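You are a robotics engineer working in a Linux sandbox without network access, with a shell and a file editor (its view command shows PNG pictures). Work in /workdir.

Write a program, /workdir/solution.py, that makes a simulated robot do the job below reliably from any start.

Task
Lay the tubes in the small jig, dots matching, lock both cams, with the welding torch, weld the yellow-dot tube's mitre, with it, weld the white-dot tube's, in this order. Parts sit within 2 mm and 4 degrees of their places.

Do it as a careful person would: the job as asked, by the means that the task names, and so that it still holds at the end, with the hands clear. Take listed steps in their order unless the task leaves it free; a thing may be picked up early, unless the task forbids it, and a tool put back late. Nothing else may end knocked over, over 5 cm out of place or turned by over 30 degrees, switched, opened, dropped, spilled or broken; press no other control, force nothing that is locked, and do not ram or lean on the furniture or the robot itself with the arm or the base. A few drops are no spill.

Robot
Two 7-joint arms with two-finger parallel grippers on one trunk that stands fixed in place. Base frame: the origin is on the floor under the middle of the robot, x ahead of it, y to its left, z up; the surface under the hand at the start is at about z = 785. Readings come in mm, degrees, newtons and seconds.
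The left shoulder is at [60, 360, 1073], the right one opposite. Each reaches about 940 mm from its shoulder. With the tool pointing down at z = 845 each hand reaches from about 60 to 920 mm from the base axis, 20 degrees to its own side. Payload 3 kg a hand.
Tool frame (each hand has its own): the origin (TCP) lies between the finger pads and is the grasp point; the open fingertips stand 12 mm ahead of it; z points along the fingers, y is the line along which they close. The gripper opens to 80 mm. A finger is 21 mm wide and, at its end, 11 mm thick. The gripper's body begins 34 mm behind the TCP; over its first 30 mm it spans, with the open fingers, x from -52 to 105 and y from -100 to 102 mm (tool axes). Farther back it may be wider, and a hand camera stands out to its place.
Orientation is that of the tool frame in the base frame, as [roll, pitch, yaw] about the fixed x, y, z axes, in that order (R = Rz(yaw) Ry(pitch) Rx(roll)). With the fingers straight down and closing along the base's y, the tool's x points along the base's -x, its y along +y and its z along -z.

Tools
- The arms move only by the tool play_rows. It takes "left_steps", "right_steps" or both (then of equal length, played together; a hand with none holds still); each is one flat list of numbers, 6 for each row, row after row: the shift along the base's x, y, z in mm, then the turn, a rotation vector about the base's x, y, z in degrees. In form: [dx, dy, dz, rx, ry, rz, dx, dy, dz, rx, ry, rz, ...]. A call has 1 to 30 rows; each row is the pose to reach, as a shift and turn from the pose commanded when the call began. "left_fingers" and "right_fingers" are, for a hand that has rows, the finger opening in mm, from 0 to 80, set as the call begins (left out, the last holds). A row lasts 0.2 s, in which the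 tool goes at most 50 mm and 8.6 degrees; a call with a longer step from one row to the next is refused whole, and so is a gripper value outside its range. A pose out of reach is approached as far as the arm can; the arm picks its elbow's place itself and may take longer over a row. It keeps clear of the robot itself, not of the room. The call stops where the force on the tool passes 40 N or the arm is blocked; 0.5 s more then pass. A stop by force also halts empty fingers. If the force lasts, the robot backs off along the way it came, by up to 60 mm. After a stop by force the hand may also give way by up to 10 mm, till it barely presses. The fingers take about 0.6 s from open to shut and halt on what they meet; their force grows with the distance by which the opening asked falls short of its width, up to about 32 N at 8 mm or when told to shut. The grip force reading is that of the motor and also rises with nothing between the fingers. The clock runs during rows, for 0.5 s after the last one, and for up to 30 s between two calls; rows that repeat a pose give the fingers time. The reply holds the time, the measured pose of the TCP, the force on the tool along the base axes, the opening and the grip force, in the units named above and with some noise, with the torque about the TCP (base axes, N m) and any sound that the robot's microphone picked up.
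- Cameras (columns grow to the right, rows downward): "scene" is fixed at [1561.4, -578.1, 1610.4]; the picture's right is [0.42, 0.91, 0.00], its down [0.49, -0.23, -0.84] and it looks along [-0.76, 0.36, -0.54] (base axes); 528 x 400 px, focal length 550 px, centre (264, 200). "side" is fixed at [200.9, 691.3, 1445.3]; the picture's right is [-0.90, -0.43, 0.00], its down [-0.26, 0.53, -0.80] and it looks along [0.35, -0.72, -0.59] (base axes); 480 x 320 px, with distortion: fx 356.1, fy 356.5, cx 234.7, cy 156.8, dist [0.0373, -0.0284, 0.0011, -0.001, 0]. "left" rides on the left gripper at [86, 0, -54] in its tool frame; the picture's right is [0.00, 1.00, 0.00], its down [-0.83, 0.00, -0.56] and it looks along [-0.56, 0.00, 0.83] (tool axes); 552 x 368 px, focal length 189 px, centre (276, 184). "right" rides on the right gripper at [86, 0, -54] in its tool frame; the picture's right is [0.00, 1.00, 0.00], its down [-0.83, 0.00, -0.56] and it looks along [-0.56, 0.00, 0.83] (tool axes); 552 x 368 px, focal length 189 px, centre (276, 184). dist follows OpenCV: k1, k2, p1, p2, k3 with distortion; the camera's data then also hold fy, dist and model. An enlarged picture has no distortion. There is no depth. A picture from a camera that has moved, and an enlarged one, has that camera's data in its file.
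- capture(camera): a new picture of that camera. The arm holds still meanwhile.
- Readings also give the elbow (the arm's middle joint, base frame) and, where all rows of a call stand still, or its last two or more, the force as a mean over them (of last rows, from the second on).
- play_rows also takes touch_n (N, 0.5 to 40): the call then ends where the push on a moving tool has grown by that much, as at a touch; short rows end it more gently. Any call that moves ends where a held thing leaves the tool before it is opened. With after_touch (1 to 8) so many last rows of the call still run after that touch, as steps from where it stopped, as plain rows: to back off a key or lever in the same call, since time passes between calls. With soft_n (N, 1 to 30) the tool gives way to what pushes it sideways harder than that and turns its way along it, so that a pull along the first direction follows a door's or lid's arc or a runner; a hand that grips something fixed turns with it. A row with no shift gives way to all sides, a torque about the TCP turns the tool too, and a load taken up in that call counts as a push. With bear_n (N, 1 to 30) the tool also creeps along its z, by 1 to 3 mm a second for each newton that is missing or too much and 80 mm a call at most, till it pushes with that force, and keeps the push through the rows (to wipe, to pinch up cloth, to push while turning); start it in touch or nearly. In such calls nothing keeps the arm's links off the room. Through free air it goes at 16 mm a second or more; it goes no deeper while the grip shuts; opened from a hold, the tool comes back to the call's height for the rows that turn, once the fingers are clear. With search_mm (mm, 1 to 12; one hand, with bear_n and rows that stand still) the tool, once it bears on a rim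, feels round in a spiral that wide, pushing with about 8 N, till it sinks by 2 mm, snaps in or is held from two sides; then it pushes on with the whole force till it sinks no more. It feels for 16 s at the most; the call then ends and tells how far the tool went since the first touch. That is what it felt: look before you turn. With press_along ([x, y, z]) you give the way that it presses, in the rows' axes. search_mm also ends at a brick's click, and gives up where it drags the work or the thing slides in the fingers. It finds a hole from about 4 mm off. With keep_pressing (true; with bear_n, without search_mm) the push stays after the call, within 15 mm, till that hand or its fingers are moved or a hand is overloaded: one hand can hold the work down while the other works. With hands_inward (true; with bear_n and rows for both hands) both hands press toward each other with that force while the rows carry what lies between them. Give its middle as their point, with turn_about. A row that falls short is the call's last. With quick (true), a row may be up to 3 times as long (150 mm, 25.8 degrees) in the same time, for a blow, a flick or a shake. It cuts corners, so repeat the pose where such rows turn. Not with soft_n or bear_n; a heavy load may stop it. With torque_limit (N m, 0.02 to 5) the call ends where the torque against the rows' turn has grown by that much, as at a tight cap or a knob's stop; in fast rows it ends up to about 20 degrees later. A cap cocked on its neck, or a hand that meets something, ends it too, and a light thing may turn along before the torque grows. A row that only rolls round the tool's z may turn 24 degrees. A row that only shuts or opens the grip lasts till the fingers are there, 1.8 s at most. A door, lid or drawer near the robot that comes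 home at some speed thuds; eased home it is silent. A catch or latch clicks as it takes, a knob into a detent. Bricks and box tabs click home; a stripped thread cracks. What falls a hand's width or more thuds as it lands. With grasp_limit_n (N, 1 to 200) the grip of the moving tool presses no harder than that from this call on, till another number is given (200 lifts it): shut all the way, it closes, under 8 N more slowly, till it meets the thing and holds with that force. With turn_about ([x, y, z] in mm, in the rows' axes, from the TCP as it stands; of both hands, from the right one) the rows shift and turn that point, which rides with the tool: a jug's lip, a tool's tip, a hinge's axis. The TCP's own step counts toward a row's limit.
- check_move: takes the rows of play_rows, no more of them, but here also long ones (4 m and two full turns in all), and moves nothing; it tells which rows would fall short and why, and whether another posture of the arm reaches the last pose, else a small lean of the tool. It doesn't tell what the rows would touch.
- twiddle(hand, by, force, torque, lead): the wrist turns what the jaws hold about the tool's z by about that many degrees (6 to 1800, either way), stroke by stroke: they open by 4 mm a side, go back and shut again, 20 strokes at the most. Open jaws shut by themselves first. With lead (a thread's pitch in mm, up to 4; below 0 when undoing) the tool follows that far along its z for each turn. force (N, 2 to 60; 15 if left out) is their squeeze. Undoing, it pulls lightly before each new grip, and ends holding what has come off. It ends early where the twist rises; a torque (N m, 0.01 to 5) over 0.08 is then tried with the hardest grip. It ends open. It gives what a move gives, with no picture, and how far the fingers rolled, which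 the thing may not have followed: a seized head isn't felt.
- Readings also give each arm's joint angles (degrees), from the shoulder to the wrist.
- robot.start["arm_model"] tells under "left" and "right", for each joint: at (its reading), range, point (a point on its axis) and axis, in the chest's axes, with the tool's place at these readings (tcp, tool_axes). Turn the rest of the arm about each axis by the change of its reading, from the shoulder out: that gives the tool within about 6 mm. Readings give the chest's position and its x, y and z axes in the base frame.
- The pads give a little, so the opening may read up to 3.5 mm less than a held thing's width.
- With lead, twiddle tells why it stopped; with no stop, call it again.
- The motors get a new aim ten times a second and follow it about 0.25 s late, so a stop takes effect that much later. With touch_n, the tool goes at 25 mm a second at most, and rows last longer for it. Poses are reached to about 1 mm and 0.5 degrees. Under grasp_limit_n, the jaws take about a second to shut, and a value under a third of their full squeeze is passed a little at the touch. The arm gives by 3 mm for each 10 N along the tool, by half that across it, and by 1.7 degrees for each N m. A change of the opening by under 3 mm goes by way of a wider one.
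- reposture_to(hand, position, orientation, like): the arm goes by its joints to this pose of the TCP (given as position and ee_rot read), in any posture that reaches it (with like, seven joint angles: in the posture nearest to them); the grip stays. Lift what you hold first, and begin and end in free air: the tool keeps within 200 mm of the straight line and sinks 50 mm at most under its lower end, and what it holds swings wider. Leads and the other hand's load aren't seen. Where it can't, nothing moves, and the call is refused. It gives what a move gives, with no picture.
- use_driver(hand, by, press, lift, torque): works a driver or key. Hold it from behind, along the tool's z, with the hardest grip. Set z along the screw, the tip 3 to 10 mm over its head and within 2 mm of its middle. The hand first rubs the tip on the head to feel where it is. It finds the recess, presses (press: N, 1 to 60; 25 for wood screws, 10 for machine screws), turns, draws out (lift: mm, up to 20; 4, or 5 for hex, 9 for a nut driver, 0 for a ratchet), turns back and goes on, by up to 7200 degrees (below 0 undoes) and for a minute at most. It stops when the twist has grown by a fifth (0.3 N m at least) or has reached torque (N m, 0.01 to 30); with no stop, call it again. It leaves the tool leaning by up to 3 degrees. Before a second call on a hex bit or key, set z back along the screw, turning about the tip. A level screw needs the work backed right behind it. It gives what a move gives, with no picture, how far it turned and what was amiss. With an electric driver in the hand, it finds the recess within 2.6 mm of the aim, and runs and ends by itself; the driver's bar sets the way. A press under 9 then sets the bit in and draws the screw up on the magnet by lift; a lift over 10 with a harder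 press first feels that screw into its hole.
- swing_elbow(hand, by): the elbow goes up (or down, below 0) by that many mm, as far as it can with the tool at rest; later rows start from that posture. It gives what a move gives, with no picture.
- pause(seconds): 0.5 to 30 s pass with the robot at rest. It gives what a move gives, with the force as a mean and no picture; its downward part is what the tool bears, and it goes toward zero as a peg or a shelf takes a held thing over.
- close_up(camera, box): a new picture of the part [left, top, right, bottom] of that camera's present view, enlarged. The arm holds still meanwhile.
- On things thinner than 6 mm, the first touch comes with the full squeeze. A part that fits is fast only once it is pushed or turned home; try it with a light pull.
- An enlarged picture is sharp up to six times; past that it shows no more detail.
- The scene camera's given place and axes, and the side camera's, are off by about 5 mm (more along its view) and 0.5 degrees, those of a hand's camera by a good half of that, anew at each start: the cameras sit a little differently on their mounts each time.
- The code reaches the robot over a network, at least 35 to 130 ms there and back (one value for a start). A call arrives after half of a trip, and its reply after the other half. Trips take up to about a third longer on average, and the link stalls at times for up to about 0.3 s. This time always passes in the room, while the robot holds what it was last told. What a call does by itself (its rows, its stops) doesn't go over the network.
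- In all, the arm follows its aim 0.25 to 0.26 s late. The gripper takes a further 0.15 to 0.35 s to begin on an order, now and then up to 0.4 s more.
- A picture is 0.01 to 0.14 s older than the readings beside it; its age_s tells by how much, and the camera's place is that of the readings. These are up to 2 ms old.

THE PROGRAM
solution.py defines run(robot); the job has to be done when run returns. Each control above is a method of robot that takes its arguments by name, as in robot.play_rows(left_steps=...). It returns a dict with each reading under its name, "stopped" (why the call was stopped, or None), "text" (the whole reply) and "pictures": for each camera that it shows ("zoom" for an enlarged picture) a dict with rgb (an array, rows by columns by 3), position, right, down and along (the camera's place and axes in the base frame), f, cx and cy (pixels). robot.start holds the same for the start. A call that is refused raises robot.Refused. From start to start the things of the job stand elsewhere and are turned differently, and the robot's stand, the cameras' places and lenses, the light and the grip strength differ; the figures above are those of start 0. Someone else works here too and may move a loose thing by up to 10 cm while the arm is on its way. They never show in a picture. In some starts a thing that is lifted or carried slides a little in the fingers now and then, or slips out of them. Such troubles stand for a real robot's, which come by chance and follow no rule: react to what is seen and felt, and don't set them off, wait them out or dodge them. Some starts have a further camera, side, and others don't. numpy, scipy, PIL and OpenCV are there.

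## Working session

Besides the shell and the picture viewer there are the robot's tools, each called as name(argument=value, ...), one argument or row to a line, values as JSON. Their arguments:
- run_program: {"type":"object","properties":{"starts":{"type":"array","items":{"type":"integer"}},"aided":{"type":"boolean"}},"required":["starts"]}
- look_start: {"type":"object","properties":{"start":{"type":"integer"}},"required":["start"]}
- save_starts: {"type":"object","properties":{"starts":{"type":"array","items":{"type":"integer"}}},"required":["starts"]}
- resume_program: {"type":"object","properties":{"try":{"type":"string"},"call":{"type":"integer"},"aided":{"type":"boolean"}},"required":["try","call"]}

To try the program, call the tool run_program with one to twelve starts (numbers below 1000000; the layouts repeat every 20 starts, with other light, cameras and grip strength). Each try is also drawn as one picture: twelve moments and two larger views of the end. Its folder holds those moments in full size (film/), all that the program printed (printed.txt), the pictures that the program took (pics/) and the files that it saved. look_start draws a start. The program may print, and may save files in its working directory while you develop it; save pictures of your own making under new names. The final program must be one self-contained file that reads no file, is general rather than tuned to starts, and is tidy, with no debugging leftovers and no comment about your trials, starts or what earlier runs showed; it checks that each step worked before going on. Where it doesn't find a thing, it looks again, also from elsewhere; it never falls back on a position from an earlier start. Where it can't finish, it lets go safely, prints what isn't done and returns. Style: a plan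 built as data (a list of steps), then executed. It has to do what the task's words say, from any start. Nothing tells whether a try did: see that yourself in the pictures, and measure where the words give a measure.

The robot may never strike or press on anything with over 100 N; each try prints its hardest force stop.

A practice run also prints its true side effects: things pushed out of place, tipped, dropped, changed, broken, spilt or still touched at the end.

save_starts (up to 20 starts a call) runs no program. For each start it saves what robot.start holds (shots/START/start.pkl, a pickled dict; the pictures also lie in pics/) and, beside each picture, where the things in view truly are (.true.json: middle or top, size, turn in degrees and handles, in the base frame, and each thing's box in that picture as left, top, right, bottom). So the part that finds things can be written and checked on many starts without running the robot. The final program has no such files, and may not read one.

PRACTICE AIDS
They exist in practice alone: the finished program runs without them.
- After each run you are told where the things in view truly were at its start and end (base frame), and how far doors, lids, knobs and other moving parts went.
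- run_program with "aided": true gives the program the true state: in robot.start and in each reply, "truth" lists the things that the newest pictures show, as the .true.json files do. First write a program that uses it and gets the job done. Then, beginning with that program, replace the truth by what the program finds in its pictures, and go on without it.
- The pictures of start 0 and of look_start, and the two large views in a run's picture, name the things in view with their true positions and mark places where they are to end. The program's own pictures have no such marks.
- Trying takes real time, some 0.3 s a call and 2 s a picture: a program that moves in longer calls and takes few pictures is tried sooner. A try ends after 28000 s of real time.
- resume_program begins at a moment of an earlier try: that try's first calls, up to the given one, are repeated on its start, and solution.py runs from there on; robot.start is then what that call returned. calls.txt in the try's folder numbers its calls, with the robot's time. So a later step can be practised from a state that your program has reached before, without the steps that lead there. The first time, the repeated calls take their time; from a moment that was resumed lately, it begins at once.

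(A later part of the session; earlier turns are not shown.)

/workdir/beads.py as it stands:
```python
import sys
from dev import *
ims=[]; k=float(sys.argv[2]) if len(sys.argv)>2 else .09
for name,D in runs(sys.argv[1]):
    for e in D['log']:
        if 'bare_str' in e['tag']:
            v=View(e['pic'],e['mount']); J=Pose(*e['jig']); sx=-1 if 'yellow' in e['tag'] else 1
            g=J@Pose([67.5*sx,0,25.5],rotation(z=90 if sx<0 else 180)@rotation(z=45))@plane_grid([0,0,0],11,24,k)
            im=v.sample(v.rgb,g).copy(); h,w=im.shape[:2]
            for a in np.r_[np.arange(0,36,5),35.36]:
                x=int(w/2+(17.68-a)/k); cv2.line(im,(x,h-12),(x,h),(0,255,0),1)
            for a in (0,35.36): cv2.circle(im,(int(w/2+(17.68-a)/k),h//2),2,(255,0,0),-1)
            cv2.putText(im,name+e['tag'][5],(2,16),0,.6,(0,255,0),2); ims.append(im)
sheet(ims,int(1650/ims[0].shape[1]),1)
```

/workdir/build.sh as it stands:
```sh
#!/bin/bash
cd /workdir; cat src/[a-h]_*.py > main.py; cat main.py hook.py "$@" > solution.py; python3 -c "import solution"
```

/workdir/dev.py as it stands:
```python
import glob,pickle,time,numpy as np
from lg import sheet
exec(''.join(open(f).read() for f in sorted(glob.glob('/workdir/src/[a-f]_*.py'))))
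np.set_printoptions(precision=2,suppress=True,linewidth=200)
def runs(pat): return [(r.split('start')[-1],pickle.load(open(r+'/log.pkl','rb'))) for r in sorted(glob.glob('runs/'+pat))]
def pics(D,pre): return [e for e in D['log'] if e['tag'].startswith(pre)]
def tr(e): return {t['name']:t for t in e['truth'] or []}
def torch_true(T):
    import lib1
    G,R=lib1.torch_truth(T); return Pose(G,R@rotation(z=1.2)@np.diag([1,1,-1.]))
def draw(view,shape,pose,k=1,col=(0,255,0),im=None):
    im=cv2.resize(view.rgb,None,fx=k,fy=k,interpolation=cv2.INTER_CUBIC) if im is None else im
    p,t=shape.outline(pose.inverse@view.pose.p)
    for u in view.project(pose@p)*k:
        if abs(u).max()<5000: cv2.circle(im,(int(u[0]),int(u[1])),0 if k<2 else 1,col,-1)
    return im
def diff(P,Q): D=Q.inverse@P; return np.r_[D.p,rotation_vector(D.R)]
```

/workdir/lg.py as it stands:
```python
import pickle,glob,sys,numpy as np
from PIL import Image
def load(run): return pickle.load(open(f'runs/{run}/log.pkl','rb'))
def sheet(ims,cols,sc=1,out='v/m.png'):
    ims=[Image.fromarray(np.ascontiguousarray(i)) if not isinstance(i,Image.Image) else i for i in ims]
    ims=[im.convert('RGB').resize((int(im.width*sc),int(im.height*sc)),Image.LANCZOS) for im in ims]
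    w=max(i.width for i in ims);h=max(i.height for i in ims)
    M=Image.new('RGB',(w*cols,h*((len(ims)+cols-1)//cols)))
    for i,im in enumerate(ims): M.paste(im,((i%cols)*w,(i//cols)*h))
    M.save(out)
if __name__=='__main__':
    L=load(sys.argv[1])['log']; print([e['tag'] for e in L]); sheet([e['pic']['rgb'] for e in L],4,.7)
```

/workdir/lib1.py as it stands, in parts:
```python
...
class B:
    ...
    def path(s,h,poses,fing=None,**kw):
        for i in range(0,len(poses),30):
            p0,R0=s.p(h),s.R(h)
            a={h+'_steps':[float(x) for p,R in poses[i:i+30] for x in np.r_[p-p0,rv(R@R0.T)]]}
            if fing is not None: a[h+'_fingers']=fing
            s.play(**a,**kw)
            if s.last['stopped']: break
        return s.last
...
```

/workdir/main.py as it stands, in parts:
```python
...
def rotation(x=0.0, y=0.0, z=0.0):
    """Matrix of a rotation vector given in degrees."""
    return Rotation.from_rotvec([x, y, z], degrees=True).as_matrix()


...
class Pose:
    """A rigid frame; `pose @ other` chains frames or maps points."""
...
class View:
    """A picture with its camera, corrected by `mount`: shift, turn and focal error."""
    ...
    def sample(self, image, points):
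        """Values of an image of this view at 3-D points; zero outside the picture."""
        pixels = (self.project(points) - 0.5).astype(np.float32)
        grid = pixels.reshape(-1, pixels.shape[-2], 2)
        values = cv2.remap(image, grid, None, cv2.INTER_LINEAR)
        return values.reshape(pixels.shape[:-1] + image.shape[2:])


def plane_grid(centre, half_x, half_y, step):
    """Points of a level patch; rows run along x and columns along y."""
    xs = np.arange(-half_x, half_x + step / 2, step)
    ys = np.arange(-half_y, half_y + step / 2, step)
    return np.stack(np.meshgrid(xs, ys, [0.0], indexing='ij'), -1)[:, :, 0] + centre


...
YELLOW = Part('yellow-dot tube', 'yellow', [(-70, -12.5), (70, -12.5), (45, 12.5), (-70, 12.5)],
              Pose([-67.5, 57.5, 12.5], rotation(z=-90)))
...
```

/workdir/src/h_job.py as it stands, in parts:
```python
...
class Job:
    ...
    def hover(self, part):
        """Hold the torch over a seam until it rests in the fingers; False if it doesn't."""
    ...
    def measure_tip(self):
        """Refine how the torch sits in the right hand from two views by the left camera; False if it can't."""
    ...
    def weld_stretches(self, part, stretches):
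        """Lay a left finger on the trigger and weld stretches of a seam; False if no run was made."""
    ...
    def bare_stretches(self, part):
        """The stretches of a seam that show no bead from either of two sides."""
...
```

```bash
cd /workdir && cat > t34.py <<'E'
from dev import *
import sys,os
# cache all bead views
C=pickle.load(open('beads.pkl','rb')) if os.path.exists('beads.pkl') else {}
for r in sorted(glob.glob('runs/'+sys.argv[1])):
    if not os.path.exists(r+'/log.pkl'): continue
    D=pickle.load(open(r+'/log.pkl','rb'))
    for e in D['log']:
        if 'bare_str' in e['tag']: C['%s/%s%s%d'%(r[6:8],r.split('start')[1],e['tag'][5],e['n'])]={k:e[k] for k in('pic','mount','jig','tag')}
    del D
pickle.dump(C,open('beads.pkl','wb')); print(len(C),*C)
E
python3 t34.py '02[3-7]_*' >/dev/null; python3 t34.py '034_*'
cat > t35.py <<'E'
from dev import *
import sys,re
C=pickle.load(open('beads.pkl','rb')); k=float(sys.argv[2]); ims=[]
for key,e in C.items():
    if not re.search(sys.argv[1],key): continue
    v=View(e['pic'],e['mount']); J=Pose(*e['jig']); sx=-1 if 'yellow' in e['tag'] else 1
    g=J@Pose([67.5*sx,0,25.5],rotation(z=90 if sx<0 else 180)@rotation(z=45))@plane_grid([0,0,0],7.5,22,k)
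    im=v.sample(v.rgb,g).astype(np.float32); lo,hi=np.percentile(im,[1,99.5]); im=np.clip((im-lo)/(hi-lo)*255,0,255).astype(np.uint8); h,w=im.shape[:2]
    for a in np.r_[np.arange(0,36,5),35.36]:
        x=int(w/2+(17.68-a)/k); cv2.line(im,(x,h-8),(x,h),(0,255,0),1)
    cv2.putText(im,key,(2,14),0,.5,(0,255,0),2); ims.append(im)
sheet(ims,int(1650/ims[0].shape[1]),1)
E
python3 t35.py '34/(82y|90|81w|85w|80y)' 0.055
```

```text
28 26/14y271 26/14w305 26/3y278 26/3w315 27/41y198 27/41w264 27/49y194 27/49w257 34/80y171 34/80w207 34/81y203 34/81w239 34/82y178 34/82w220 34/83y228 34/83y231 34/83y270 34/83w328 34/84y303 34/84w336 34/85y277 34/85w313 34/87y212 34/87w273 34/90y185 34/90y188 34/90y233 34/90w272
```

View /workdir/v/m.png

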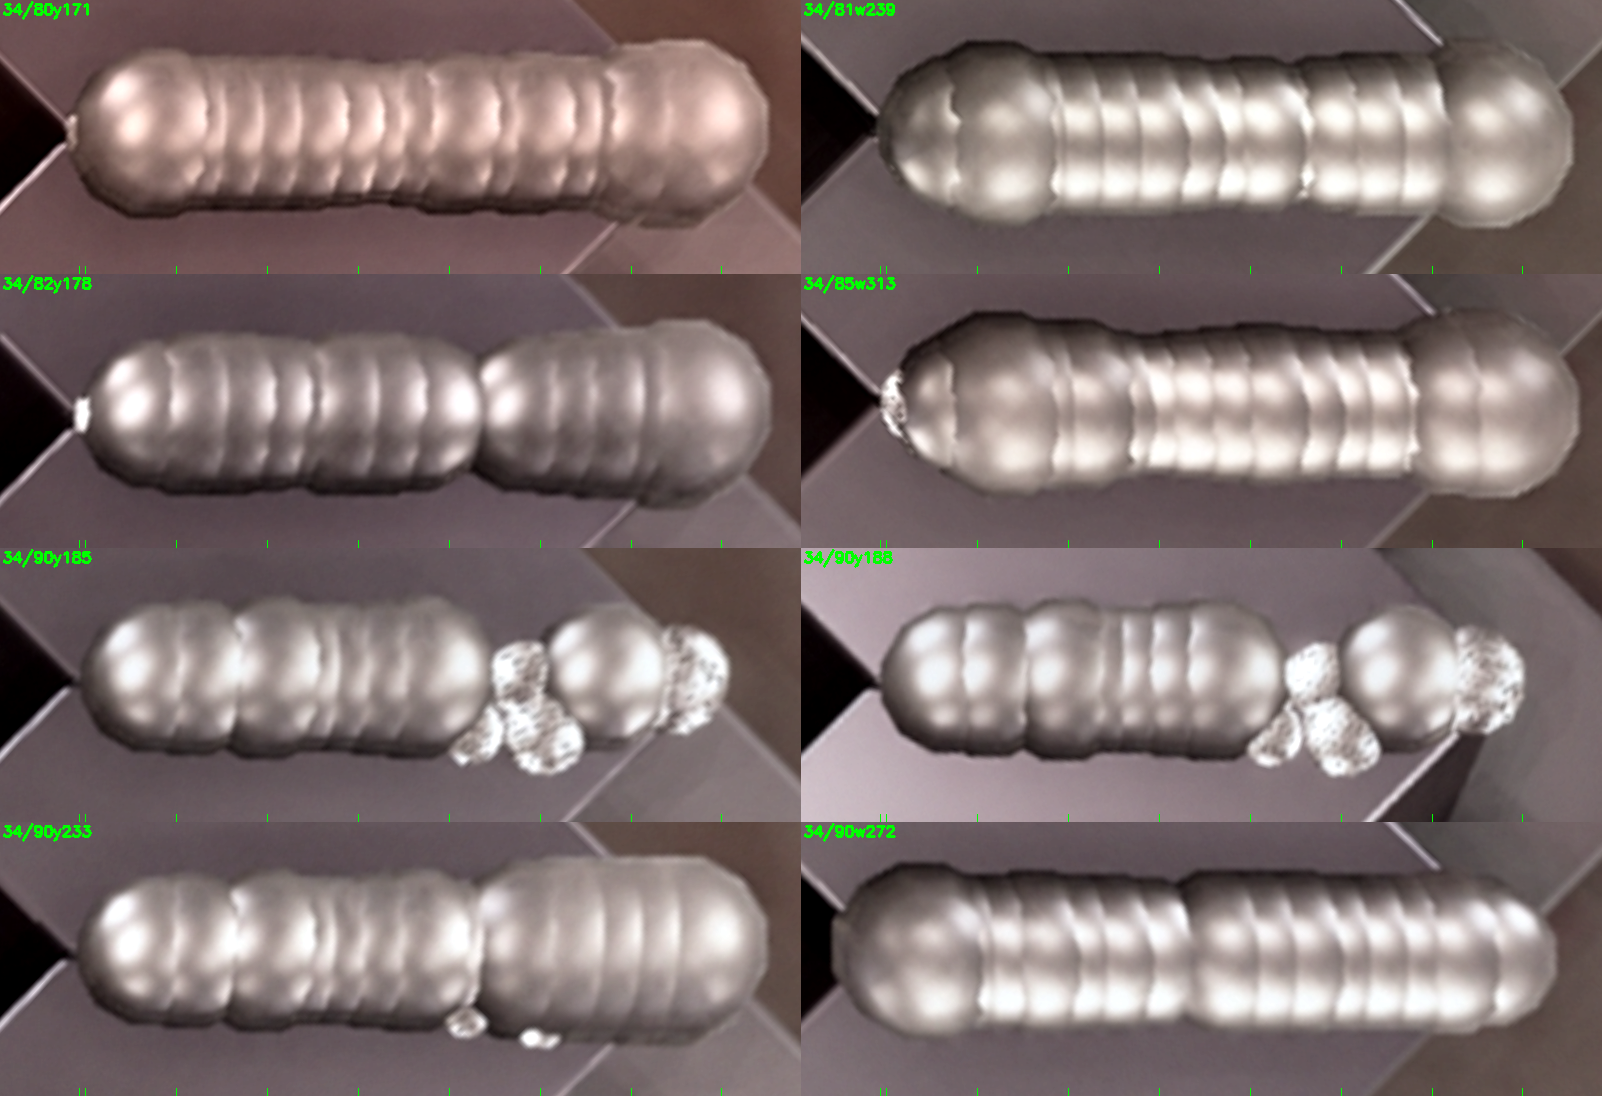

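```bash
cd /workdir && cat res.py x3.py; grep -n "< bare_stretches" -B6 runs/034_start82/log.txt | sed -E 's/ +/ /g' | cut -c1-100 | head -8
```

```text
#!/usr/bin/env python3
"""res.py RUN CALL extra.py : build solution.py that restores the job's state at that call and runs dev(job)"""
import sys,pickle,subprocess,numpy as np
run,call,extra=sys.argv[1],int(sys.argv[2]),sys.argv[3]
D=pickle.load(open(f'/workdir/runs/{run}/log.pkl','rb'))
if 'states' in D:
    st=[s for n,s in D['states'] if n<=call][-1]
else:
    L=[e for e in D['log'] if e['n']<=call+2]
    st=dict(jig=L[-1]['jig'],torch_in_hand=L[-1]['held'],mounts={e['hand']:e['mount'] for e in L},torch_rest=(np.array([621.9,-248.5,803.5]),np.array([[.795,.606,0],[.606,-.795,0],[0,0,-1.]])))
open('/tmp/res_extra.py','w').write(f'''
_STATE=_pk.loads({pickle.dumps(st,0)!r})
def _resume(robot):
    job=Job(robot); robot.n={call}
    for k,v in _STATE.items():
        if k=='mounts':
            for h,m in v.items(): getattr(job,h).mount=m
        else: setattr(job,k,_thaw(v))
    dev(job)
_run=_resume
'''+open(extra).read())
subprocess.run(['/workdir/build.sh','/tmp/res_extra.py'])


_wr=Job.weld_run; _bs=Job.bare_stretches; _ws=Job.weld_stretches
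def _tacks(self,part,start,end):
    _wr(self,part,start,end)
    if end-start<30: return
    sp=self.seam_point; sx=np.sign(part.seat.p[0])
    for off in ([0,30,0],[-sx*30,0,0]):
        self.seam_point=lambda p,a,h=TIP_HEIGHT: sp(p,a,h)+self.jig.R@off
        self.guide_torch([np.array([0,0,2.]),np.array([0,0,5.])],[3,2])
        if self.line_up(part,SEAM_LENGTH/2):
            t0=self.jig.inverse@self.tip
            self.guide_torch([np.zeros(3)]*3,[self.trigger_depth+1,self.trigger_depth,TRIGGER_READY])
            _w('TACK',part,t0,self.jig.inverse@self.tip)
        del self.seam_point
def _look(self,part):
    r=_bs(self,part)
    _ST['stack'].append('tack:'+part.colour)
    self.left.look(self.jig@[np.sign(part.seat.p[0])*55,13,25],200,-90,15,radius=38)
    _ST['stack'].pop()
    self.left.move(self.left.pose.shifted([0,150,80]))
    return r
Job.weld_run=_tacks; Job.bare_stretches=_look
293- #175 324.20 play (r 11 (601.80 -280.80 1113.20) F (0.60 0.70 -7.80) T [0.02 0.08 0.25] gap 35.0
294- < weld_stretches:yellow True
295- > bare_stretches:yellow
296- #176 326.80 play (l 10 (447.10 -156.70 970.80) F (0.90 0.10 -0.50) T [ 0.01 -0. 0.05] gap 70.50
297- #178 pic 37 left
298- #179 330.10 play (l 7 (446.50 -4.40 1052.70) F (0.00 0.70 0.30) T [ 0.04 0.01 -0.02] gap 70.50 
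299: < bare_stretches:yellow ()
--
```

```bash
cd /workdir && cat > x7.py <<'E'
def dev(job):
    for st in ([(11.5,15.5),(32.5,35.0)],[(1.0,34.3)],[(1.0,34.3)]):
        for _ in range(4):
            if job.hover(YELLOW) and job.measure_tip() and job.weld_stretches(YELLOW,st): break
        job.bare_stretches(YELLOW)
E
sed -i 's/^SEAM_START, SEAM_END = .*/SEAM_START, SEAM_END = 1.0, DIAGONAL - 1.0/' src/h_job.py; ./res.py 034_start82 179 x7.py
```

```text
(no output)
```

resume_program(
  try="034_start82",
  call=179,
  aided=true,
)

```text
start 82: the program ran to its end; ended at 521 s after 123 calls; force stops 0; side effects: none; picture: runs/035_start82/film.png
truly, at the start (base frame, mm): mitred bar middle [501.0, 124.0, 797.0], turned 60.0 degrees; yellow-dot tube middle [414.0, 231.0, 797.0], turned -156.0 degrees; white-dot tube middle [556.0, 271.0, 797.0], turned -43.0 degrees; welding torch middle [498.0, -421.0, 801.0], turned -4.0 degrees; butt joint plate middle [664.0, 290.0, 787.0], turned -90.0 degrees; butt joint plate middle [716.0, 290.0, 787.0], turned -90.0 degrees; angle bracket middle [687.0, -150.0, 804.0], turned -90.0 degrees; fillet base plate middle [670.0, -150.0, 787.0], turned -90.0 degrees; white cam lever middle [570.0, -40.0, 811.0], turned to 90.0 degrees (shut 0.0, open 90.0); box section offcut middle [730.0, 492.0, 812.0], turned 0.0 degrees; near frame rail middle [846.0, -108.0, 869.0], turned -90.0 degrees; torch trigger middle [509.0, -402.0, 802.0], turned to -0.0 degrees (shut 0.0, open 8.0); yellow cam lever middle [460.0, -40.0, 811.0], turned to 90.0 degrees (shut 0.0, open 90.0); channel offcut middle [710.0, -21.0, 810.0], turned -90.0 degrees; near clamp handle middle [901.0, -381.0, 950.0],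 turned to -0.0 degrees (shut 0.0, open 60.0); near clamp arm middle [869.0, -381.0, 900.0], turned to 1.3 degrees (shut 0.0, open 85.0)
truly, at the end (base frame, mm): mitred bar middle [515.0, -188.0, 807.0], turned -90.0 degrees; yellow-dot tube middle [448.0, -130.0, 807.0], turned -90.0 degrees; white-dot tube middle [582.0, -130.0, 807.0], turned -90.0 degrees; welding torch middle [562.0, -275.0, 1039.0], turned 6.0 degrees; torch trigger middle [570.0, -276.0, 1059.0], turned to -0.0 degrees (shut 0.0, open 8.0); yellow cam lever middle [448.0, -28.0, 811.0], turned to 0.0 degrees (shut 0.0, open 90.0); gas nozzle middle [456.0, -273.0, 908.0], turned 6.0 degrees; white cam lever middle [582.0, -28.0, 811.0], turned to 0.4 degrees (shut 0.0, open 90.0); torch cable middle [823.0, -493.0, 971.0]; angle bracket middle [687.0, -150.0, 804.0], turned -90.0 degrees; channel offcut middle [710.0, -21.0, 810.0], turned -90.0 degrees; fillet base plate middle [670.0, -150.0, 787.0], turned -90.0 degrees; near clamp handle middle [901.0, -381.0, 950.0], turned to -0.0 degrees (shut 0.0, open 60.0); near clamp arm middle [869.0, -381.0, 900.0], turned to 1.3 degrees (shut 0.0, open 85.0); channel offcut middle [710.0, 56.0, 810.0], turned -92.0 degrees; near frame rail middle [846.0, -108.0, 869.0], turned -90.0 degrees
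truly, parts that move: white cam lever turns from 0 (shut) to 90 (open) degrees: 90 at the start, 0.4 to 90 on the way, 0.4 at the end; torch trigger turns from 0 (shut) to 8 (open) degrees: -0 at the start, -0 to 1.9 on the way, -0 at the end; yellow cam lever turns from 0 (shut) to 90 (open) degrees: 90 at the start, -0 to 90 on the way, 0 at the end; near clamp handle turns from 0 (shut) to 60 (open) degrees: -0 at the start, -0 to -0 on the way, -0 at the end; near clamp arm turns from 0 (shut) to 85 (open) degrees: 1.3 at the start, 1.3 to 1.3 on the way, 1.3 at the end; first ram pusher slides from 0 (shut) to 25 (open) mm: 21.7 at the start, 21.7 to 21.7 on the way, 21.7 at the end
```

```bash
cd /workdir && ls && python3 beads.py '035_*' 0.07; wc -l src/*.py
```

```text
beads.pkl
beads.py
build.sh
d1.py
dev.py
e4.py
e6.py
ev.py
hook.py
kin.py
lg.py
lib1.py
lw.py
main.py
mont.py
old
pics
rebuild.py
rep.py
res.py
runs
shots
solution.py
src
stage1.py
start0
survey.py
t1.py
t10.py
t11.py
t12.py
t13.py
t14.py
t15.py
t16.py
t17.py
t18.py
t19.py
t2.py
t20.py
t21.py
t22.py
t23.py
t24.py
t25.py
t26.py
t27.py
t28.py
t29.py
t3.py
t30.py
t31.py
t32.py
t33.py
t34.py
t35.py
t4.py
t5.py
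t6.py
t7.py
t8.py
t9.py
tacks.py
v
x1.py
x2.py
x3.py
x4.py
x5.py
x6.py
x7.py
  102 src/a_core.py
  121 src/b_dots.py
   90 src/c_shapes.py
  141 src/d_parts.py
  109 src/e_torch.py
   55 src/f_jig.py
  181 src/g_arms.py
  647 src/h_job.py
 1446 total
```

```bash
cd /workdir && cat src/h_job.py
```

```text
# ---------------------------------------------------------------- the job

ATTEMPTS = 5
HANDLINGS = 30
PART_OPENING = 35.0
CARRY_HEIGHT = 52.0
FINGERTIP = 12.0
# The part of the table beside the jig where the parts lie, in the jig's frame.
FREE_X, FREE_Y = (-175.0, 115.0), (215.0, 620.0)
TORCH_GRIP = Pose([13.0, 0.0, 1.5], rotation(z=180))
TWIST_PIVOT = np.array([-10.5, 0.0, -1.5])
TRIGGER_OPENING = 70.0
# Where a left finger waits, 3 mm off the trigger, in the torch's frame; it pushes along the tool's -y.
TRIGGER_SPOT = Pose([-14.0, 30.0, 2.0], rotation(z=-10) @ DOWN)
FINGER_IN_TOOL = Pose([-8.0, 32.0, 0.0])
TRIGGER_READY, TRIGGER_PRESSED = 4.2, 10.0
STAND_OFF = Pose([0.0, 0.0, -260.0])
TIP_HEIGHT = 1.5
SEAM_START, SEAM_END = 1.0, DIAGONAL - 1.0
# The arc must not burn between calls, so the rows of one call set the pace along a seam.
WELD_STEP = (SEAM_END - SEAM_START) / (MAX_ROWS - 2)


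def torch_turn(heading, pitch, roll, lean=0.0):
    """Orientation of the torch: tail to `heading`, raised by `pitch`, trigger rolled under, tail leant right."""
    return rotation(z=heading) @ rotation(y=-pitch) @ rotation(x=180 + roll) @ rotation(y=lean)


class Job:
    def __init__(self, robot):
        self.rig = Rig(robot)
        self.left, self.right = self.rig.left, self.rig.right
        self.jig = None
        self.cable_on_jig = False
        self.places = {}
        self.seated = set()
        self.last_touched = []
        self.handlings_left = HANDLINGS
        self.torch_home = None
        self.torch_in_hand = None
        self.screw_in_hand = None
        self.trigger_depth = TRIGGER_PRESSED

    # ------------------------------------------------------------ finding the jig

    def park(self, hand):
        hand.travel(Pose([540.0, 440.0 * hand.sign, CLEAR_Z + 150], DOWN))

    def find_jig(self):
        self.park(self.left)
        for x, y, yaw in [(560, -120, 20), (640, 40, 50), (450, -40, 0), (600, -320, -20)]:
            view = self.right.look(np.array([x, y, TABLE_Z]), 400, yaw, 12, radius=280)
            self.jig = search_jig(view, (x, y), 300, 300)
            if self.jig is not None:
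                break
        else:
            raise Setback('the jig was not found')
        views = self.calibrate(self.right, [(210, 0, 35), (200, -50, 20), (190, 110, 20)])
        self.cable_on_jig = np.mean([cable_across(view, self.jig) for view in views]) > 0.5

    def calibrate(self, hand, viewpoints):
        """Measure the hand's camera and the jig together, with more pictures while they disagree."""
        middle, pictures = self.jig @ [0, 45, 0], []
        for extra_turn in (0, 25, -25):
            for distance, yaw, slant in viewpoints:
                pictures.append(hand.look(middle, distance, hand.azimuth(middle) + yaw + extra_turn, slant).picture)
            result = calibrate(pictures, self.jig)
            if result is not None:
                hand.mount, self.jig = result
                return [View(picture, hand.mount) for picture in pictures]
        raise Setback("the jig's dots could not be measured")

    def clear_jig(self):
        """Get the right arm out of the way, and with it the torch's cable if that lies on the jig."""
        if self.cable_on_jig:
            self.take_torch()
        else:
            self.park(self.right)

    def measure_jig(self):
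        self.calibrate(self.left, [(200, 60, 22), (220, 0, 45), (190, -55, 25), (190, -125, 20)])

    # ------------------------------------------------------------ finding the parts

    def other_parts(self, part):
        known = {**self.places, **{other: self.jig @ other.seat for other in self.seated}}
        return [pose for other, pose in known.items() if other is not part]

    def survey(self, part, middle, turn):
        """Look at a place from three sides and note the loose parts there; returns the pose of one, or None."""
        def possible(pose):
            x, y, _ = self.jig.inverse @ pose.p
            clear = all(axis_gap(pose, other) > SECTION - 5 for other in self.other_parts(part))
            return clear and x < 150 and y > -120 and pose.p[2] > TABLE_Z + 9

        self.left.untwist()
        views = [self.left.look(middle, 370, yaw + turn, slant, radius=240)
                 for yaw, slant in [(-160, 25), (-90, 30), (20, 22)]]
        found = {other: search_part(views, other, middle) for other in PARTS if other not in self.seated}
        self.places.update({other: pose for other, pose in found.items() if pose})
        pose = self.places.pop(part, None)
        if pose and (self.jig.inverse @ pose.p)[1] > FREE_Y[0] + 10:
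            return pose
        return search_fallen(views, part, middle, possible)

    def find_part(self, part):
        """Where a loose part lies: as seen earlier, or near where it was let go, on the table or on the jig."""
        pose = self.places.pop(part, None)
        middles = [*self.last_touched, self.jig @ [-20, 390, 15], self.jig @ [0, 130, 15]]
        for turn, middle in product((0, 35, -20), middles):
            pose = pose or self.survey(part, middle, turn)
        if pose is None:
            raise Setback(f'the {part.name} was not found')
        self.last_touched = []
        return pose

    # ------------------------------------------------------------ putting a fallen or hemmed-in part right

    def room(self, part, pose):
        """How far a part's axis is from the other parts and from the rim of the free table."""
        x, y, _ = (self.jig.inverse @ pose @ AXIS).T
        rims = [x.min() - FREE_X[0], FREE_X[1] - x.max(), y.min() - FREE_Y[0], FREE_Y[1] - y.max()]
        return min(rims + [axis_gap(pose, other) for other in self.other_parts(part)])

    def let_go(self, opening):
        self.left.set_fingers(opening)
        self.left.move(self.left.pose.raised(35), speed=15)
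        self.last_touched = [self.left.pose.at_height(TABLE_Z + SECTION).p]

    def set_down(self, part, grip):
        """Put the held part on a free place of the table; returns its pose there, or None if it slipped."""
        def cost(spot):
            tool = spot @ grip
            effort = 0.02 * norm(tool.p - hand.pose.p) + 40 * (hand.wrist_strain(tool) / 150) ** 4
            return effort - min(self.room(part, spot), 70) - min(hand.spare_reach(tool), 50)

        hand = self.left
        spot = min((self.jig @ Pose([x, y, SECTION / 2 - PLATE_THICKNESS])
                    for x, y in product(range(-70, 41, 10), range(260, 561, 10))), key=cost)
        down, height = spot @ grip, min(hand.pose.p[2] + 62, CLEAR_Z - 15)
        if hand.move(hand.pose.at_height(height), down.at_height(height), down.raised(25), speed=30):
            hand.feel_toward(down.raised(-3), 6)
        landed = hand.gap > SECTION - 3 and abs(hand.pose.p[2] - down.p[2]) < 5
        self.let_go(hand.gap + 10 if hand.gap > SECTION else PART_OPENING)
        return spot if landed else None

    def bear_along(self, touch, shift):
        """Set the shut fingertips on a part and draw them along while they bear down on it."""
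        hand = self.left
        hand.move(touch.raised(30))
        hand.set_fingers(0)
        if hand.move(touch.raised(6), exact=True, touch_n=6) and hand.feel_toward(touch.raised(-4), 3, step=1.5) > 1.5:
            hand.follow([hand.pose.shifted(share * shift) for share in np.linspace(-0.1, 1, 22).clip(0)], bear_n=6)
        hand.move(hand.pose.shifted(6 * unit(shift)).raised(40))

    def drag_clear(self, part, pose, touch):
        """Draw a part that can't be gripped toward where it has most room."""
        shift = max((rotation(z=angle) @ [30, 0, 0] for angle in range(0, 360, 30)),
                    key=lambda shift: self.room(part, pose.shifted(shift)))
        self.bear_along(touch, shift)
        self.last_touched = [pose.p + shift]

    def rearrange(self, part, pose):
        """Take a part to a free place and, if its dot isn't up, tip it over one edge so that the dot rises."""
        hand, lying = self.left, frame_along(pose.p, pose.R[:, 0])
        if lying.R[:, 1] @ pose.R[:, 2] > 0:
            lying = lying @ Pose(R=rotation(z=180))
        _, dot_aside, dot_up = lying.R.T @ pose.R[:, 2]
        width = SECTION * (abs(dot_aside) + abs(dot_up))
        side = min((0, 180), key=lambda side: max(hand.wrist_strain(Pose(pose.p, rotation(z=yaw + side) @ DOWN))
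                                                  for yaw in (lying.yaw, self.jig.yaw)))
        upright = rotation(z=lying.yaw + side) @ DOWN
        hand.untwist()
        for along in (0, 30, -30):
            hold = Pose(lying @ [along, 0, 0], upright).raised(FINGERTIP - 1)
            hand.travel(hold.raised(40), fingers=width + 11)
            if hand.feel_toward(hold, 8, step=5) < 5:
                hand.set_fingers(0)
                if SECTION - 3 < hand.gap < DIAGONAL + 2:
                    break
                hand.set_fingers(width + 11)
        else:
            hand.move(hand.pose.raised(40))
            return self.drag_clear(part, pose, Pose(pose.p, upright).raised(width / 2 + FINGERTIP))
        spot = self.set_down(part, lying.inverse @ hand.pose)
        if spot and dot_up < 0.3 and width < SECTION + 6:
            edge = spot @ Pose([0, SECTION / 2, SECTION / 2], rotation(x=-16))
            self.bear_along(edge @ Pose([0, 2, FINGERTIP], rotation(z=side) @ DOWN), 30 * spot.R[:, 1])

    # ------------------------------------------------------------ laying the parts

    def choose_grip(self, part, pose):
        """Tool pose in the part's frame; it leans toward the shoulder where the seat is far off."""
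        def grip(side, lean):
            along = 0.0 if part is BAR else -8.0 - lean
            return Pose([along, 0.0, 11.5], rotation(y=-lean) @ rotation(z=side) @ DOWN)

        seat = self.jig @ part.seat
        side = min((0, 180) if part is BAR else (0,),
                   key=lambda side: max(self.left.wrist_strain(place @ grip(side, 0)) for place in (pose, seat)))
        lean = next((lean for lean in range(0, 15, 2) if self.left.spare_reach(seat @ grip(side, lean)) > 20), 15)
        return grip(side, lean)

    def pick_part(self, part, pose):
        """Take hold of a part after a last look at it; returns the grip, or None if it isn't held."""
        hand, grip = self.left, self.choose_grip(part, pose)
        hand.untwist()
        above = (pose @ grip).raised(32)
        if not hand.travel(above, fingers=PART_OPENING):
            if not (hand.straighten(above.raised(120)) and hand.move(above)):
                return None
        pose = sight_part(hand.picture(), part, pose)
        if pose is None:
            return None
        if not hand.move((pose @ grip).raised(20), exact=True, touch_n=8):
            return None
        if hand.feel_toward(pose @ grip, 8, step=5) > 3:
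            return None
        hand.set_fingers(0)
        if abs(hand.gap - SECTION) > 3:
            hand.set_fingers(PART_OPENING)
            return None
        return pose.inverse @ hand.pose

    def holds_part(self):
        return abs(self.left.gap - SECTION) < 3

    def look_at_grip(self, part, grip):
        """The grip as the camera sees it now."""
        view = self.left.picture()
        pose = self.left.pose @ grip.inverse
        pose, _ = fit([Edges(view, 4.0)], part.shape, pose, (4, 0, 2, 0, 3, 0), grip.p)
        pose, quality = fit([Edges(view, 1.2)], part.shape, pose, (1, 0.3, 0.7, 0.3, 1, 0.2), grip.p)
        return pose.inverse @ self.left.pose

    def seat_part(self, part, grip):
        """Carry the held part to its slot and lower it in; False if it didn't go down."""
        hand, seat = self.left, self.jig @ part.seat
        back = self.jig.R[:, 1]
        lead, slack = (2.5, 2.5) if part is BAR else (5.0, 1.5)
        over = (seat @ grip).shifted(lead * back).raised(CARRY_HEIGHT)
        hand.move(hand.pose.at_height(over.p[2]), over, speed=35)
        for aside, shift in [(0.0, 0.0), (-1.5, 0.5), (1.5, 0.5), (0.0, -1.2), (0.0, 1.5)]:
            if not self.holds_part():
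                return False
            grip = self.look_at_grip(part, grip)
            down = (seat @ grip).shifted(self.jig.R @ [aside, slack + shift, 0])
            near = down.shifted((lead - slack) * back)
            if hand.move(near.raised(35), near.raised(20), down.raised(20), speed=10, exact=True, touch_n=10):
                if hand.feel_toward(down.raised(-2), 10) < 4:
                    if part is BAR:
                        hand.feel_toward(hand.pose.shifted(-(slack + shift + 1.5) * back).raised(1), 7, step=1.5)
                    return True
            hand.move(over, speed=15)
        return False

    def is_seated(self, part, view):
        seat = self.jig @ part.seat
        pose = sight_part(view, part, seat)
        if pose is None:
            return False
        x, y, _ = self.jig.inverse @ pose.p - part.seat.p
        return abs(x) < 2.0 and -2.0 < y < (2.5 if part is BAR else 4.5) and seat.gap_to(pose)[1] < 3

    def lay_from(self, part, pose):
        """Take a part that lies dot up to its slot; False if it isn't there afterwards."""
        grip = self.pick_part(part, pose)
        if grip is None:
            self.last_touched = [pose.p]
            return False
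        if not self.seat_part(part, grip) and self.holds_part():
            self.set_down(part, grip)
            self.restore_parts()
            return False
        self.let_go(PART_OPENING)
        return self.is_seated(part, self.left.picture())

    def lay(self, part):
        tried = None
        while self.handlings_left > 0:
            self.handlings_left -= 1
            pose = self.find_part(part)
            if pose.R[2, 2] < 0.98 or (tried and norm(pose.p - tried.p) < 4):
                self.rearrange(part, pose)
                tried = None
            elif self.lay_from(part, pose):
                self.seated.add(part)
                self.last_touched = []
                return
            else:
                tried = pose
        raise Setback(f'the {part.name} could not be seated')

    def stray_parts(self):
        """The laid parts that none of three looks shows in their places."""
        unseen = [part for part in PARTS if part in self.seated]
        for yaw, slant in [(-90, 45), (-60, 25), (-125, 25)]:
            if unseen:
                view = self.left.look(self.jig @ [0, 40, SECTION], 170, yaw, slant)
                unseen = [part for part in unseen if not self.is_seated(part, view)]
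        return unseen

    def restore_parts(self):
        for part in self.stray_parts():
            self.seated.discard(part)
            self.last_touched = [self.jig @ part.seat.p]
            self.lay(part)

    # ------------------------------------------------------------ locking the cams

    def lock(self, cam):
        hand = self.left

        def grip(angle):
            return self.jig @ cam.knob(angle) @ Pose([0, 0, 3.5], rotation(z=90 - 90 * cam.side) @ DOWN)

        def seen_angle():
< truncated lines 320-336 >
... cam did not lock')

    def check_parts(self):
        strays = self.stray_parts()
        if strays:
            raise Setback(f'the {strays[0].name} is off its place')

    # ------------------------------------------------------------ handling the torch

    def find_torch(self):
        middle = self.jig @ [-30, -230, 15]
        for yaw, slant in [(20, 8), (80, 15), (-40, 15)]:
            view = self.right.look(middle, 400, yaw, slant, radius=290)
            pose, quality = search_torch([view], middle, 220, 240)
            if quality > 0.42:
                return pose
        return None

    def holds_torch(self):
        return self.torch_in_hand is not None and abs(self.right.gap - 2 * HANDLE_RADIUS + 2.5) < 4

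    def pick_torch(self):
        hand = self.right
        self.torch_in_hand = self.screw_in_hand = None
        self.park(self.left)
        pose = self.find_torch()
        if pose is None:
            return
        pose = Pose(pose.p, torch_turn(pose.yaw, 0, 0))
        hand.travel((pose @ TORCH_GRIP).raised(55), fingers=60)
        view = hand.picture()
        pose, _ = fit([Edges(view, 3.0)], HANDLE, pose, (4, 3, 0, 0, 0, 2))
        pose, quality = fit([Edges(view, 1.5)], HANDLE, pose, (2, 1, 0, 0, 0, 0.5))
        if quality < 0.4:
            return
        hand.move((pose @ TORCH_GRIP).raised(35))
        if hand.feel_toward(pose @ TORCH_GRIP, 10, step=5) < 4:
            hand.set_fingers(0)
            self.torch_in_hand = TORCH_GRIP.inverse
        if self.holds_torch():
            self.torch_home = self.torch_home or pose
            hand.move(*self.lifting_path(pose), speed=22, turn=6)
        if not self.holds_torch():
            hand.set_fingers(60)

    def lifting_path(self, rest):
        """Tool poses that raise the torch and only then stand it up, so that its cable unwinds."""
        place, heading = (rest @ TORCH_GRIP).p, rest.yaw
        stages = [(50, heading, 4, 0), (130, heading, 8, 0), (200, heading, 14, 40),
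                  (250, heading - 5, 22, 80), (330, self.jig.yaw + 14, 44, 90)]
        return [Pose(place + [0, 0, rise], torch_turn(*angles) @ TORCH_GRIP.R) for rise, *angles in stages]

    def track_torch(self):
        """Follow the torch in the fingers by the screw on its handle; False if it has to be measured anew."""
        pivot = Pose(TWIST_PIVOT)
        view = View(self.right.picture().picture, self.right.mount, pivot.inverse @ CAMERA_IN_TOOL)
        before, seen = self.screw_in_hand, find_screw(view)
        self.screw_in_hand = seen
        if seen is None:
            return False
        if before is not None:
            eye, ray = view.pose.p, unit(seen - view.pose.p)
            swung = eye - ray * (ray @ eye + np.sqrt(max((ray @ eye) ** 2 - eye @ eye + before @ before, 0)))
            if abs(swung[1] - before[1]) < 1.2 and norm(swung - seen) < 1.3:
                swing = Pose(R=Rotation.from_rotvec(np.cross(unit(before), unit(swung))).as_matrix())
                self.torch_in_hand, self.screw_in_hand = pivot @ swing @ pivot.inverse @ self.torch_in_hand, swung
                return True
        square = pivot.inverse @ TORCH_GRIP.inverse
        along, _, aside = square @ SCREW
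        slide = np.sqrt(max(seen[0] ** 2 + seen[2] ** 2 - aside ** 2, 0)) - along
        twist = bearing([along + slide, aside]) - bearing(seen[[0, 2]])
        self.torch_in_hand = (pivot @ Pose(R=rotation(y=twist)) @ Pose(R=rotation(z=bearing([along, seen[1]])))
                              @ square.shifted([slide, 0, 0]))
        return False

    def take_torch(self):
        for _ in range(ATTEMPTS):
            if not self.holds_torch():
                self.pick_torch()
        if not self.holds_torch():
            raise Setback('the torch could not be picked up')

    @property
    def twist(self):
        """Degrees by which the torch has turned in the fingers, its nozzle toward the right hand's camera."""
        return bearing([-self.torch_in_hand.R[0, 0], self.torch_in_hand.R[2, 0]])

    @property
    def tip(self):
        return self.right.pose @ self.torch_in_hand @ WIRE_TIP

    def torch_at(self, tip, turn):
        """Tool pose that puts the wire's tip at a point."""
        return Pose(tip, turn) @ Pose(-WIRE_TIP) @ self.torch_in_hand.inverse

    def put_torch_back(self):
        if not self.holds_torch():
            return
        hand, down = self.right, self.torch_home @ TORCH_GRIP
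        self.park(self.left)
        hand.move(*self.lifting_path(self.torch_home)[:0:-1], down.raised(90), speed=22, turn=6)
        hand.feel_toward(down.raised(-2), 15, step=5)
        hand.set_fingers(60)
        self.torch_in_hand = None
        hand.move(hand.pose.raised(100), speed=25)

    def withdraw(self):
        self.park(self.left)
        self.park(self.right)

    def free_left_hand(self):
        """After a setback: leave the torch, or lower and release what the left hand holds."""
        hand = self.left
        if hand.pose.R[2, 2] > -0.4:
            self.back_away()
        elif hand.gap > 10 and hand.reading('grip_force') > 10:
            hand.feel_toward(hand.pose.at_height(TABLE_Z + FINGERTIP), 6, step=5)
            self.let_go(hand.gap + 10)

    # ------------------------------------------------------------ welding

    def seam_point(self, part, along, height=TIP_HEIGHT):
        """A point over the top of a tube's mitre, `along` mm from the frame's outer corner."""
        inward = along / np.sqrt(2)
        return self.jig @ [np.sign(part.seat.p[0]) * (80 - inward), inward - 12.5, SECTION + height]

    def welding_turn(self, part):
        """The stance of the torch that strains its cable least while both hands reach the whole seam."""
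        def cost(stance):
            heading, pitch, lean = stance
            torches = [Pose(self.seam_point(part, along), turn(stance)) @ Pose(-WIRE_TIP) for along in (-5, DIAGONAL)]
            spare = min(min(self.right.spare_reach(torch @ self.torch_in_hand.inverse),
                            self.left.spare_reach(torch @ TRIGGER_SPOT @ FINGER_IN_TOOL.inverse)) for torch in torches)
            return pitch + abs(lean - 6 + 0.6 * self.twist) + 0.6 * abs(heading - 12) + 10 * max(20 - spare, 0)

        def turn(stance):
            return torch_turn(self.jig.yaw + stance[0], stance[1], 90, stance[2])

        return turn(min(product(range(0, 25, 4), range(44, 69, 4), range(-6, 19, 3)), key=cost))

    def face_torch(self, goal, opening):
        """Bring the left hand level with the torch, then straight toward it until 50 mm short of a pose."""
        hand, far = self.left, goal @ STAND_OFF
        hand.move(Pose(far.p, hand.pose.R), fingers=opening)
        return hand.reposture(far, [100, 80, -105]) and hand.move(goal @ Pose([0, 0, -50]), speed=35)

    def back_away(self):
        """Draw the level left hand straight back from the torch and turn its fingers down."""
        hand = self.left
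        hand.move(hand.pose @ STAND_OFF, speed=30)
        hand.straighten(Pose(hand.pose.p, rotation(z=-60) @ DOWN))

    def square_torch(self):
        """Push the torch's tail back with the left fingertips, after the cable has turned it in the fingers."""
        goal = self.right.pose @ TORCH_GRIP.inverse @ Pose([56.0, 0.0, HANDLE_RADIUS + 8], DOWN)
        if self.face_torch(goal, 0):
            self.left.feel_toward(goal, 14, step=4)
        self.back_away()
        self.torch_in_hand, self.screw_in_hand = TORCH_GRIP.inverse, None
        self.track_torch()

    def hover(self, part):
        """Hold the torch over a seam until it rests in the fingers; False if it doesn't."""
        spot = self.seam_point(part, DIAGONAL / 2, 40)
        self.track_torch()
        for _ in range(ATTEMPTS):
            station = self.torch_at(spot, self.welding_turn(part))
            if not self.right.move(station, speed=25, turn=5) or not self.holds_torch():
                return False
            tracked = self.track_torch()
            if self.screw_in_hand is None or self.twist > 8:
                self.square_torch()
            elif tracked and norm(self.tip - spot) < 6:
                return True
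        return False

    def measure_tip(self):
        """Refine how the torch sits in the right hand from two views by the left camera; False if it can't."""
        hand, torch = self.left, self.right.pose @ self.torch_in_hand
        middle = torch @ (WIRE_TIP - 45 * NOZZLE_AXIS)
        hand.untwist()
        views = [hand.look(middle, 325, hand.azimuth(middle) + yaw, 52, radius=80, above=0) for yaw in (12, -48)]
        if not self.track_torch() or norm(self.tip - torch @ WIRE_TIP) > 1.5:
            return False
        for blur, shape, scale in [(6.0, SWAN_NECK, 1.0), (3.0, SWAN_NECK, 0.4), (1.5, NOZZLE, 0.15)]:
            edges = [Edges(view, blur) for view in views]
            torch, _ = fit(edges, shape, torch, scale * np.array([2.5, 0, 0, 2, 1.5, 1.2]), TORCH_GRIP.p)
        if min(match([one], NOZZLE, torch) for one in edges) < 0.3:
            return False
        self.torch_in_hand = self.right.pose.inverse @ torch
        return True

    def trigger_pose(self, push, turn=None):
        """Left tool pose with the trigger pushed; the right fingers centre the handle exactly."""
        torch = self.torch_in_hand.shifted([0, -(self.torch_in_hand @ TORCH_GRIP.p)[1], 0])
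        spot = self.right.pose @ torch @ TRIGGER_SPOT
        return Pose(spot.p, spot.R if turn is None else turn) @ FINGER_IN_TOOL.inverse @ Pose([0, -push, 0])

    def guide_torch(self, shifts, pushes):
        """Shift both hands together, row by row, with the trigger pushed as listed."""
        left = [self.trigger_pose(push, self.left.pose.R).shifted(shift) for push, shift in zip(pushes, shifts)]
        return self.rig.play({self.right: [self.right.pose.shifted(shift) for shift in shifts], self.left: left})

    def line_up(self, part, along):
        """Bring the tip to a spot of the seam, arriving in the direction of travel as the joints stick a little."""
        spot = self.seam_point(part, along)
        run_up = spot - self.seam_point(part, along - 6)
        for tolerance in (0.0, 0.6, 0.7, 0.8, 1.0, 1.2, 1.5):
            if not self.track_torch() or not self.holds_torch():
                return False
            miss = spot - self.tip
            if norm(miss * [1, 1, 0.4]) < tolerance:
                return True
            way = np.linspace(np.zeros(3), miss - run_up, int(min(norm(miss) / 3, 20)) + 3)[1:]
            if not self.guide_torch([*way, *np.linspace(miss - run_up, miss, 7)[1:]],
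                                    [2.0] * len(way) + [*np.linspace(2.0, TRIGGER_READY, 6)]):
                return False
        return False

    def weld_run(self, part, start, end):
        """One pull of the trigger along a stretch of a seam; the push is deepened if the switch didn't click."""
        spots = np.r_[np.linspace(start, end, round((end - start) / WELD_STEP) + 1), end]
        pushes = [self.trigger_depth + 1] + [self.trigger_depth] * (len(spots) - 2) + [TRIGGER_READY]
        self.guide_torch([self.seam_point(part, spot) - self.seam_point(part, start) for spot in spots], pushes)
        if 'click' not in self.rig.readings['text']:
            self.trigger_depth += 0.8

    def weld_stretches(self, part, stretches):
        """Lay a left finger on the trigger and weld stretches of a seam; False if no run was made."""
        turn, runs = (self.right.pose @ self.torch_in_hand).R, 0
        if self.right.move(self.torch_at(self.seam_point(part, stretches[0][0], 12), turn), speed=10, touch_n=5):
            rest = self.trigger_pose(0)
            if self.face_torch(rest, TRIGGER_OPENING) and self.left.feel_toward(rest, 5, step=5) < 3:
                while runs < len(stretches) and self.line_up(part, stretches[runs][0]):
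                    self.weld_run(part, *stretches[runs])
                    runs += 1
                self.left.move(self.left.pose @ Pose([0, TRIGGER_READY, 0]))
            self.back_away()
        self.right.move(self.right.pose.raised(30), self.right.pose.shifted([0, -90, 50]), speed=20)
        return runs > 0

    def bare_stretches(self, part):
        """The stretches of a seam that show no bead from either of two sides."""
        spots = np.arange(1.0, DIAGONAL - 1)
        seam = np.array([self.seam_point(part, spot, 0.5) for spot in spots])
        covered = np.zeros(len(spots), bool)
        for yaw, slant in [(-90, 36), (-60, 28)]:
            covered |= bead_shows(self.left.look(seam.mean(0), 220, yaw, slant, radius=30), seam)
            gaps = np.flatnonzero(np.diff(np.r_[True, covered, True])).reshape(-1, 2)
            stretches = [(spots[first] - 0.5, spots[past - 1] - 0.7) for first, past in gaps if past - first > 2]
            if not stretches:
                break
        self.left.move(self.left.pose.shifted([0, 150, 80]))
        return stretches

    def weld(self, part):
        stretches, failures = [(SEAM_START, SEAM_END)], 0
        for _ in range(ATTEMPTS + 2):
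            self.take_torch()
            if self.hover(part) and self.measure_tip() and self.weld_stretches(part, stretches):
                stretches = self.bare_stretches(part)
                if not stretches:
                    return
            else:
                failures += 1
                if failures % 2 == 0:
                    self.put_torch_back()
        raise Setback(f"the {part.name}'s mitre could not be welded")


PLAN = [
    ('find the jig', Job.find_jig),
    ('clear the way to the jig', Job.clear_jig),
    ('measure the jig', Job.measure_jig),
    ('lay the red-dot bar', Job.lay, BAR),
    ('lay the yellow-dot tube', Job.lay, YELLOW),
    ('lay the white-dot tube', Job.lay, WHITE),
    ('put back any part that was knocked', Job.restore_parts),
    ('lock the yellow cam', Job.lock, YELLOW_CAM),
    ('lock the white cam', Job.lock, WHITE_CAM),
    ('check the parts', Job.check_parts),
    ('take the torch', Job.take_torch),
    ("weld the yellow-dot tube's mitre", Job.weld, YELLOW),
    ("weld the white-dot tube's mitre", Job.weld, WHITE),
    ('put the torch back', Job.put_torch_back),
    ('take the hands clear', Job.withdraw),
]
WIND_DOWN = [
    ('free the left hand', Job.free_left_hand),
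    *PLAN[-2:],
]


def perform(job, title, action, *arguments):
    """Run one step; False if it failed."""
    try:
        action(job, *arguments)
    except (Setback, job.rig.robot.Refused) as reason:
        print(f'Could not {title}: {reason}.')
        return False
    return True


def run(robot):
    job = Job(robot)
    for number, step in enumerate(PLAN):
        if not perform(job, *step):
            for closing_step in WIND_DOWN:
                perform(job, *closing_step)
            print('Not done: ' + '; '.join(title for title, *_ in PLAN[number:max(number + 1, len(PLAN) - 2)]) + '.')
            return
    print('The job is done.')
```

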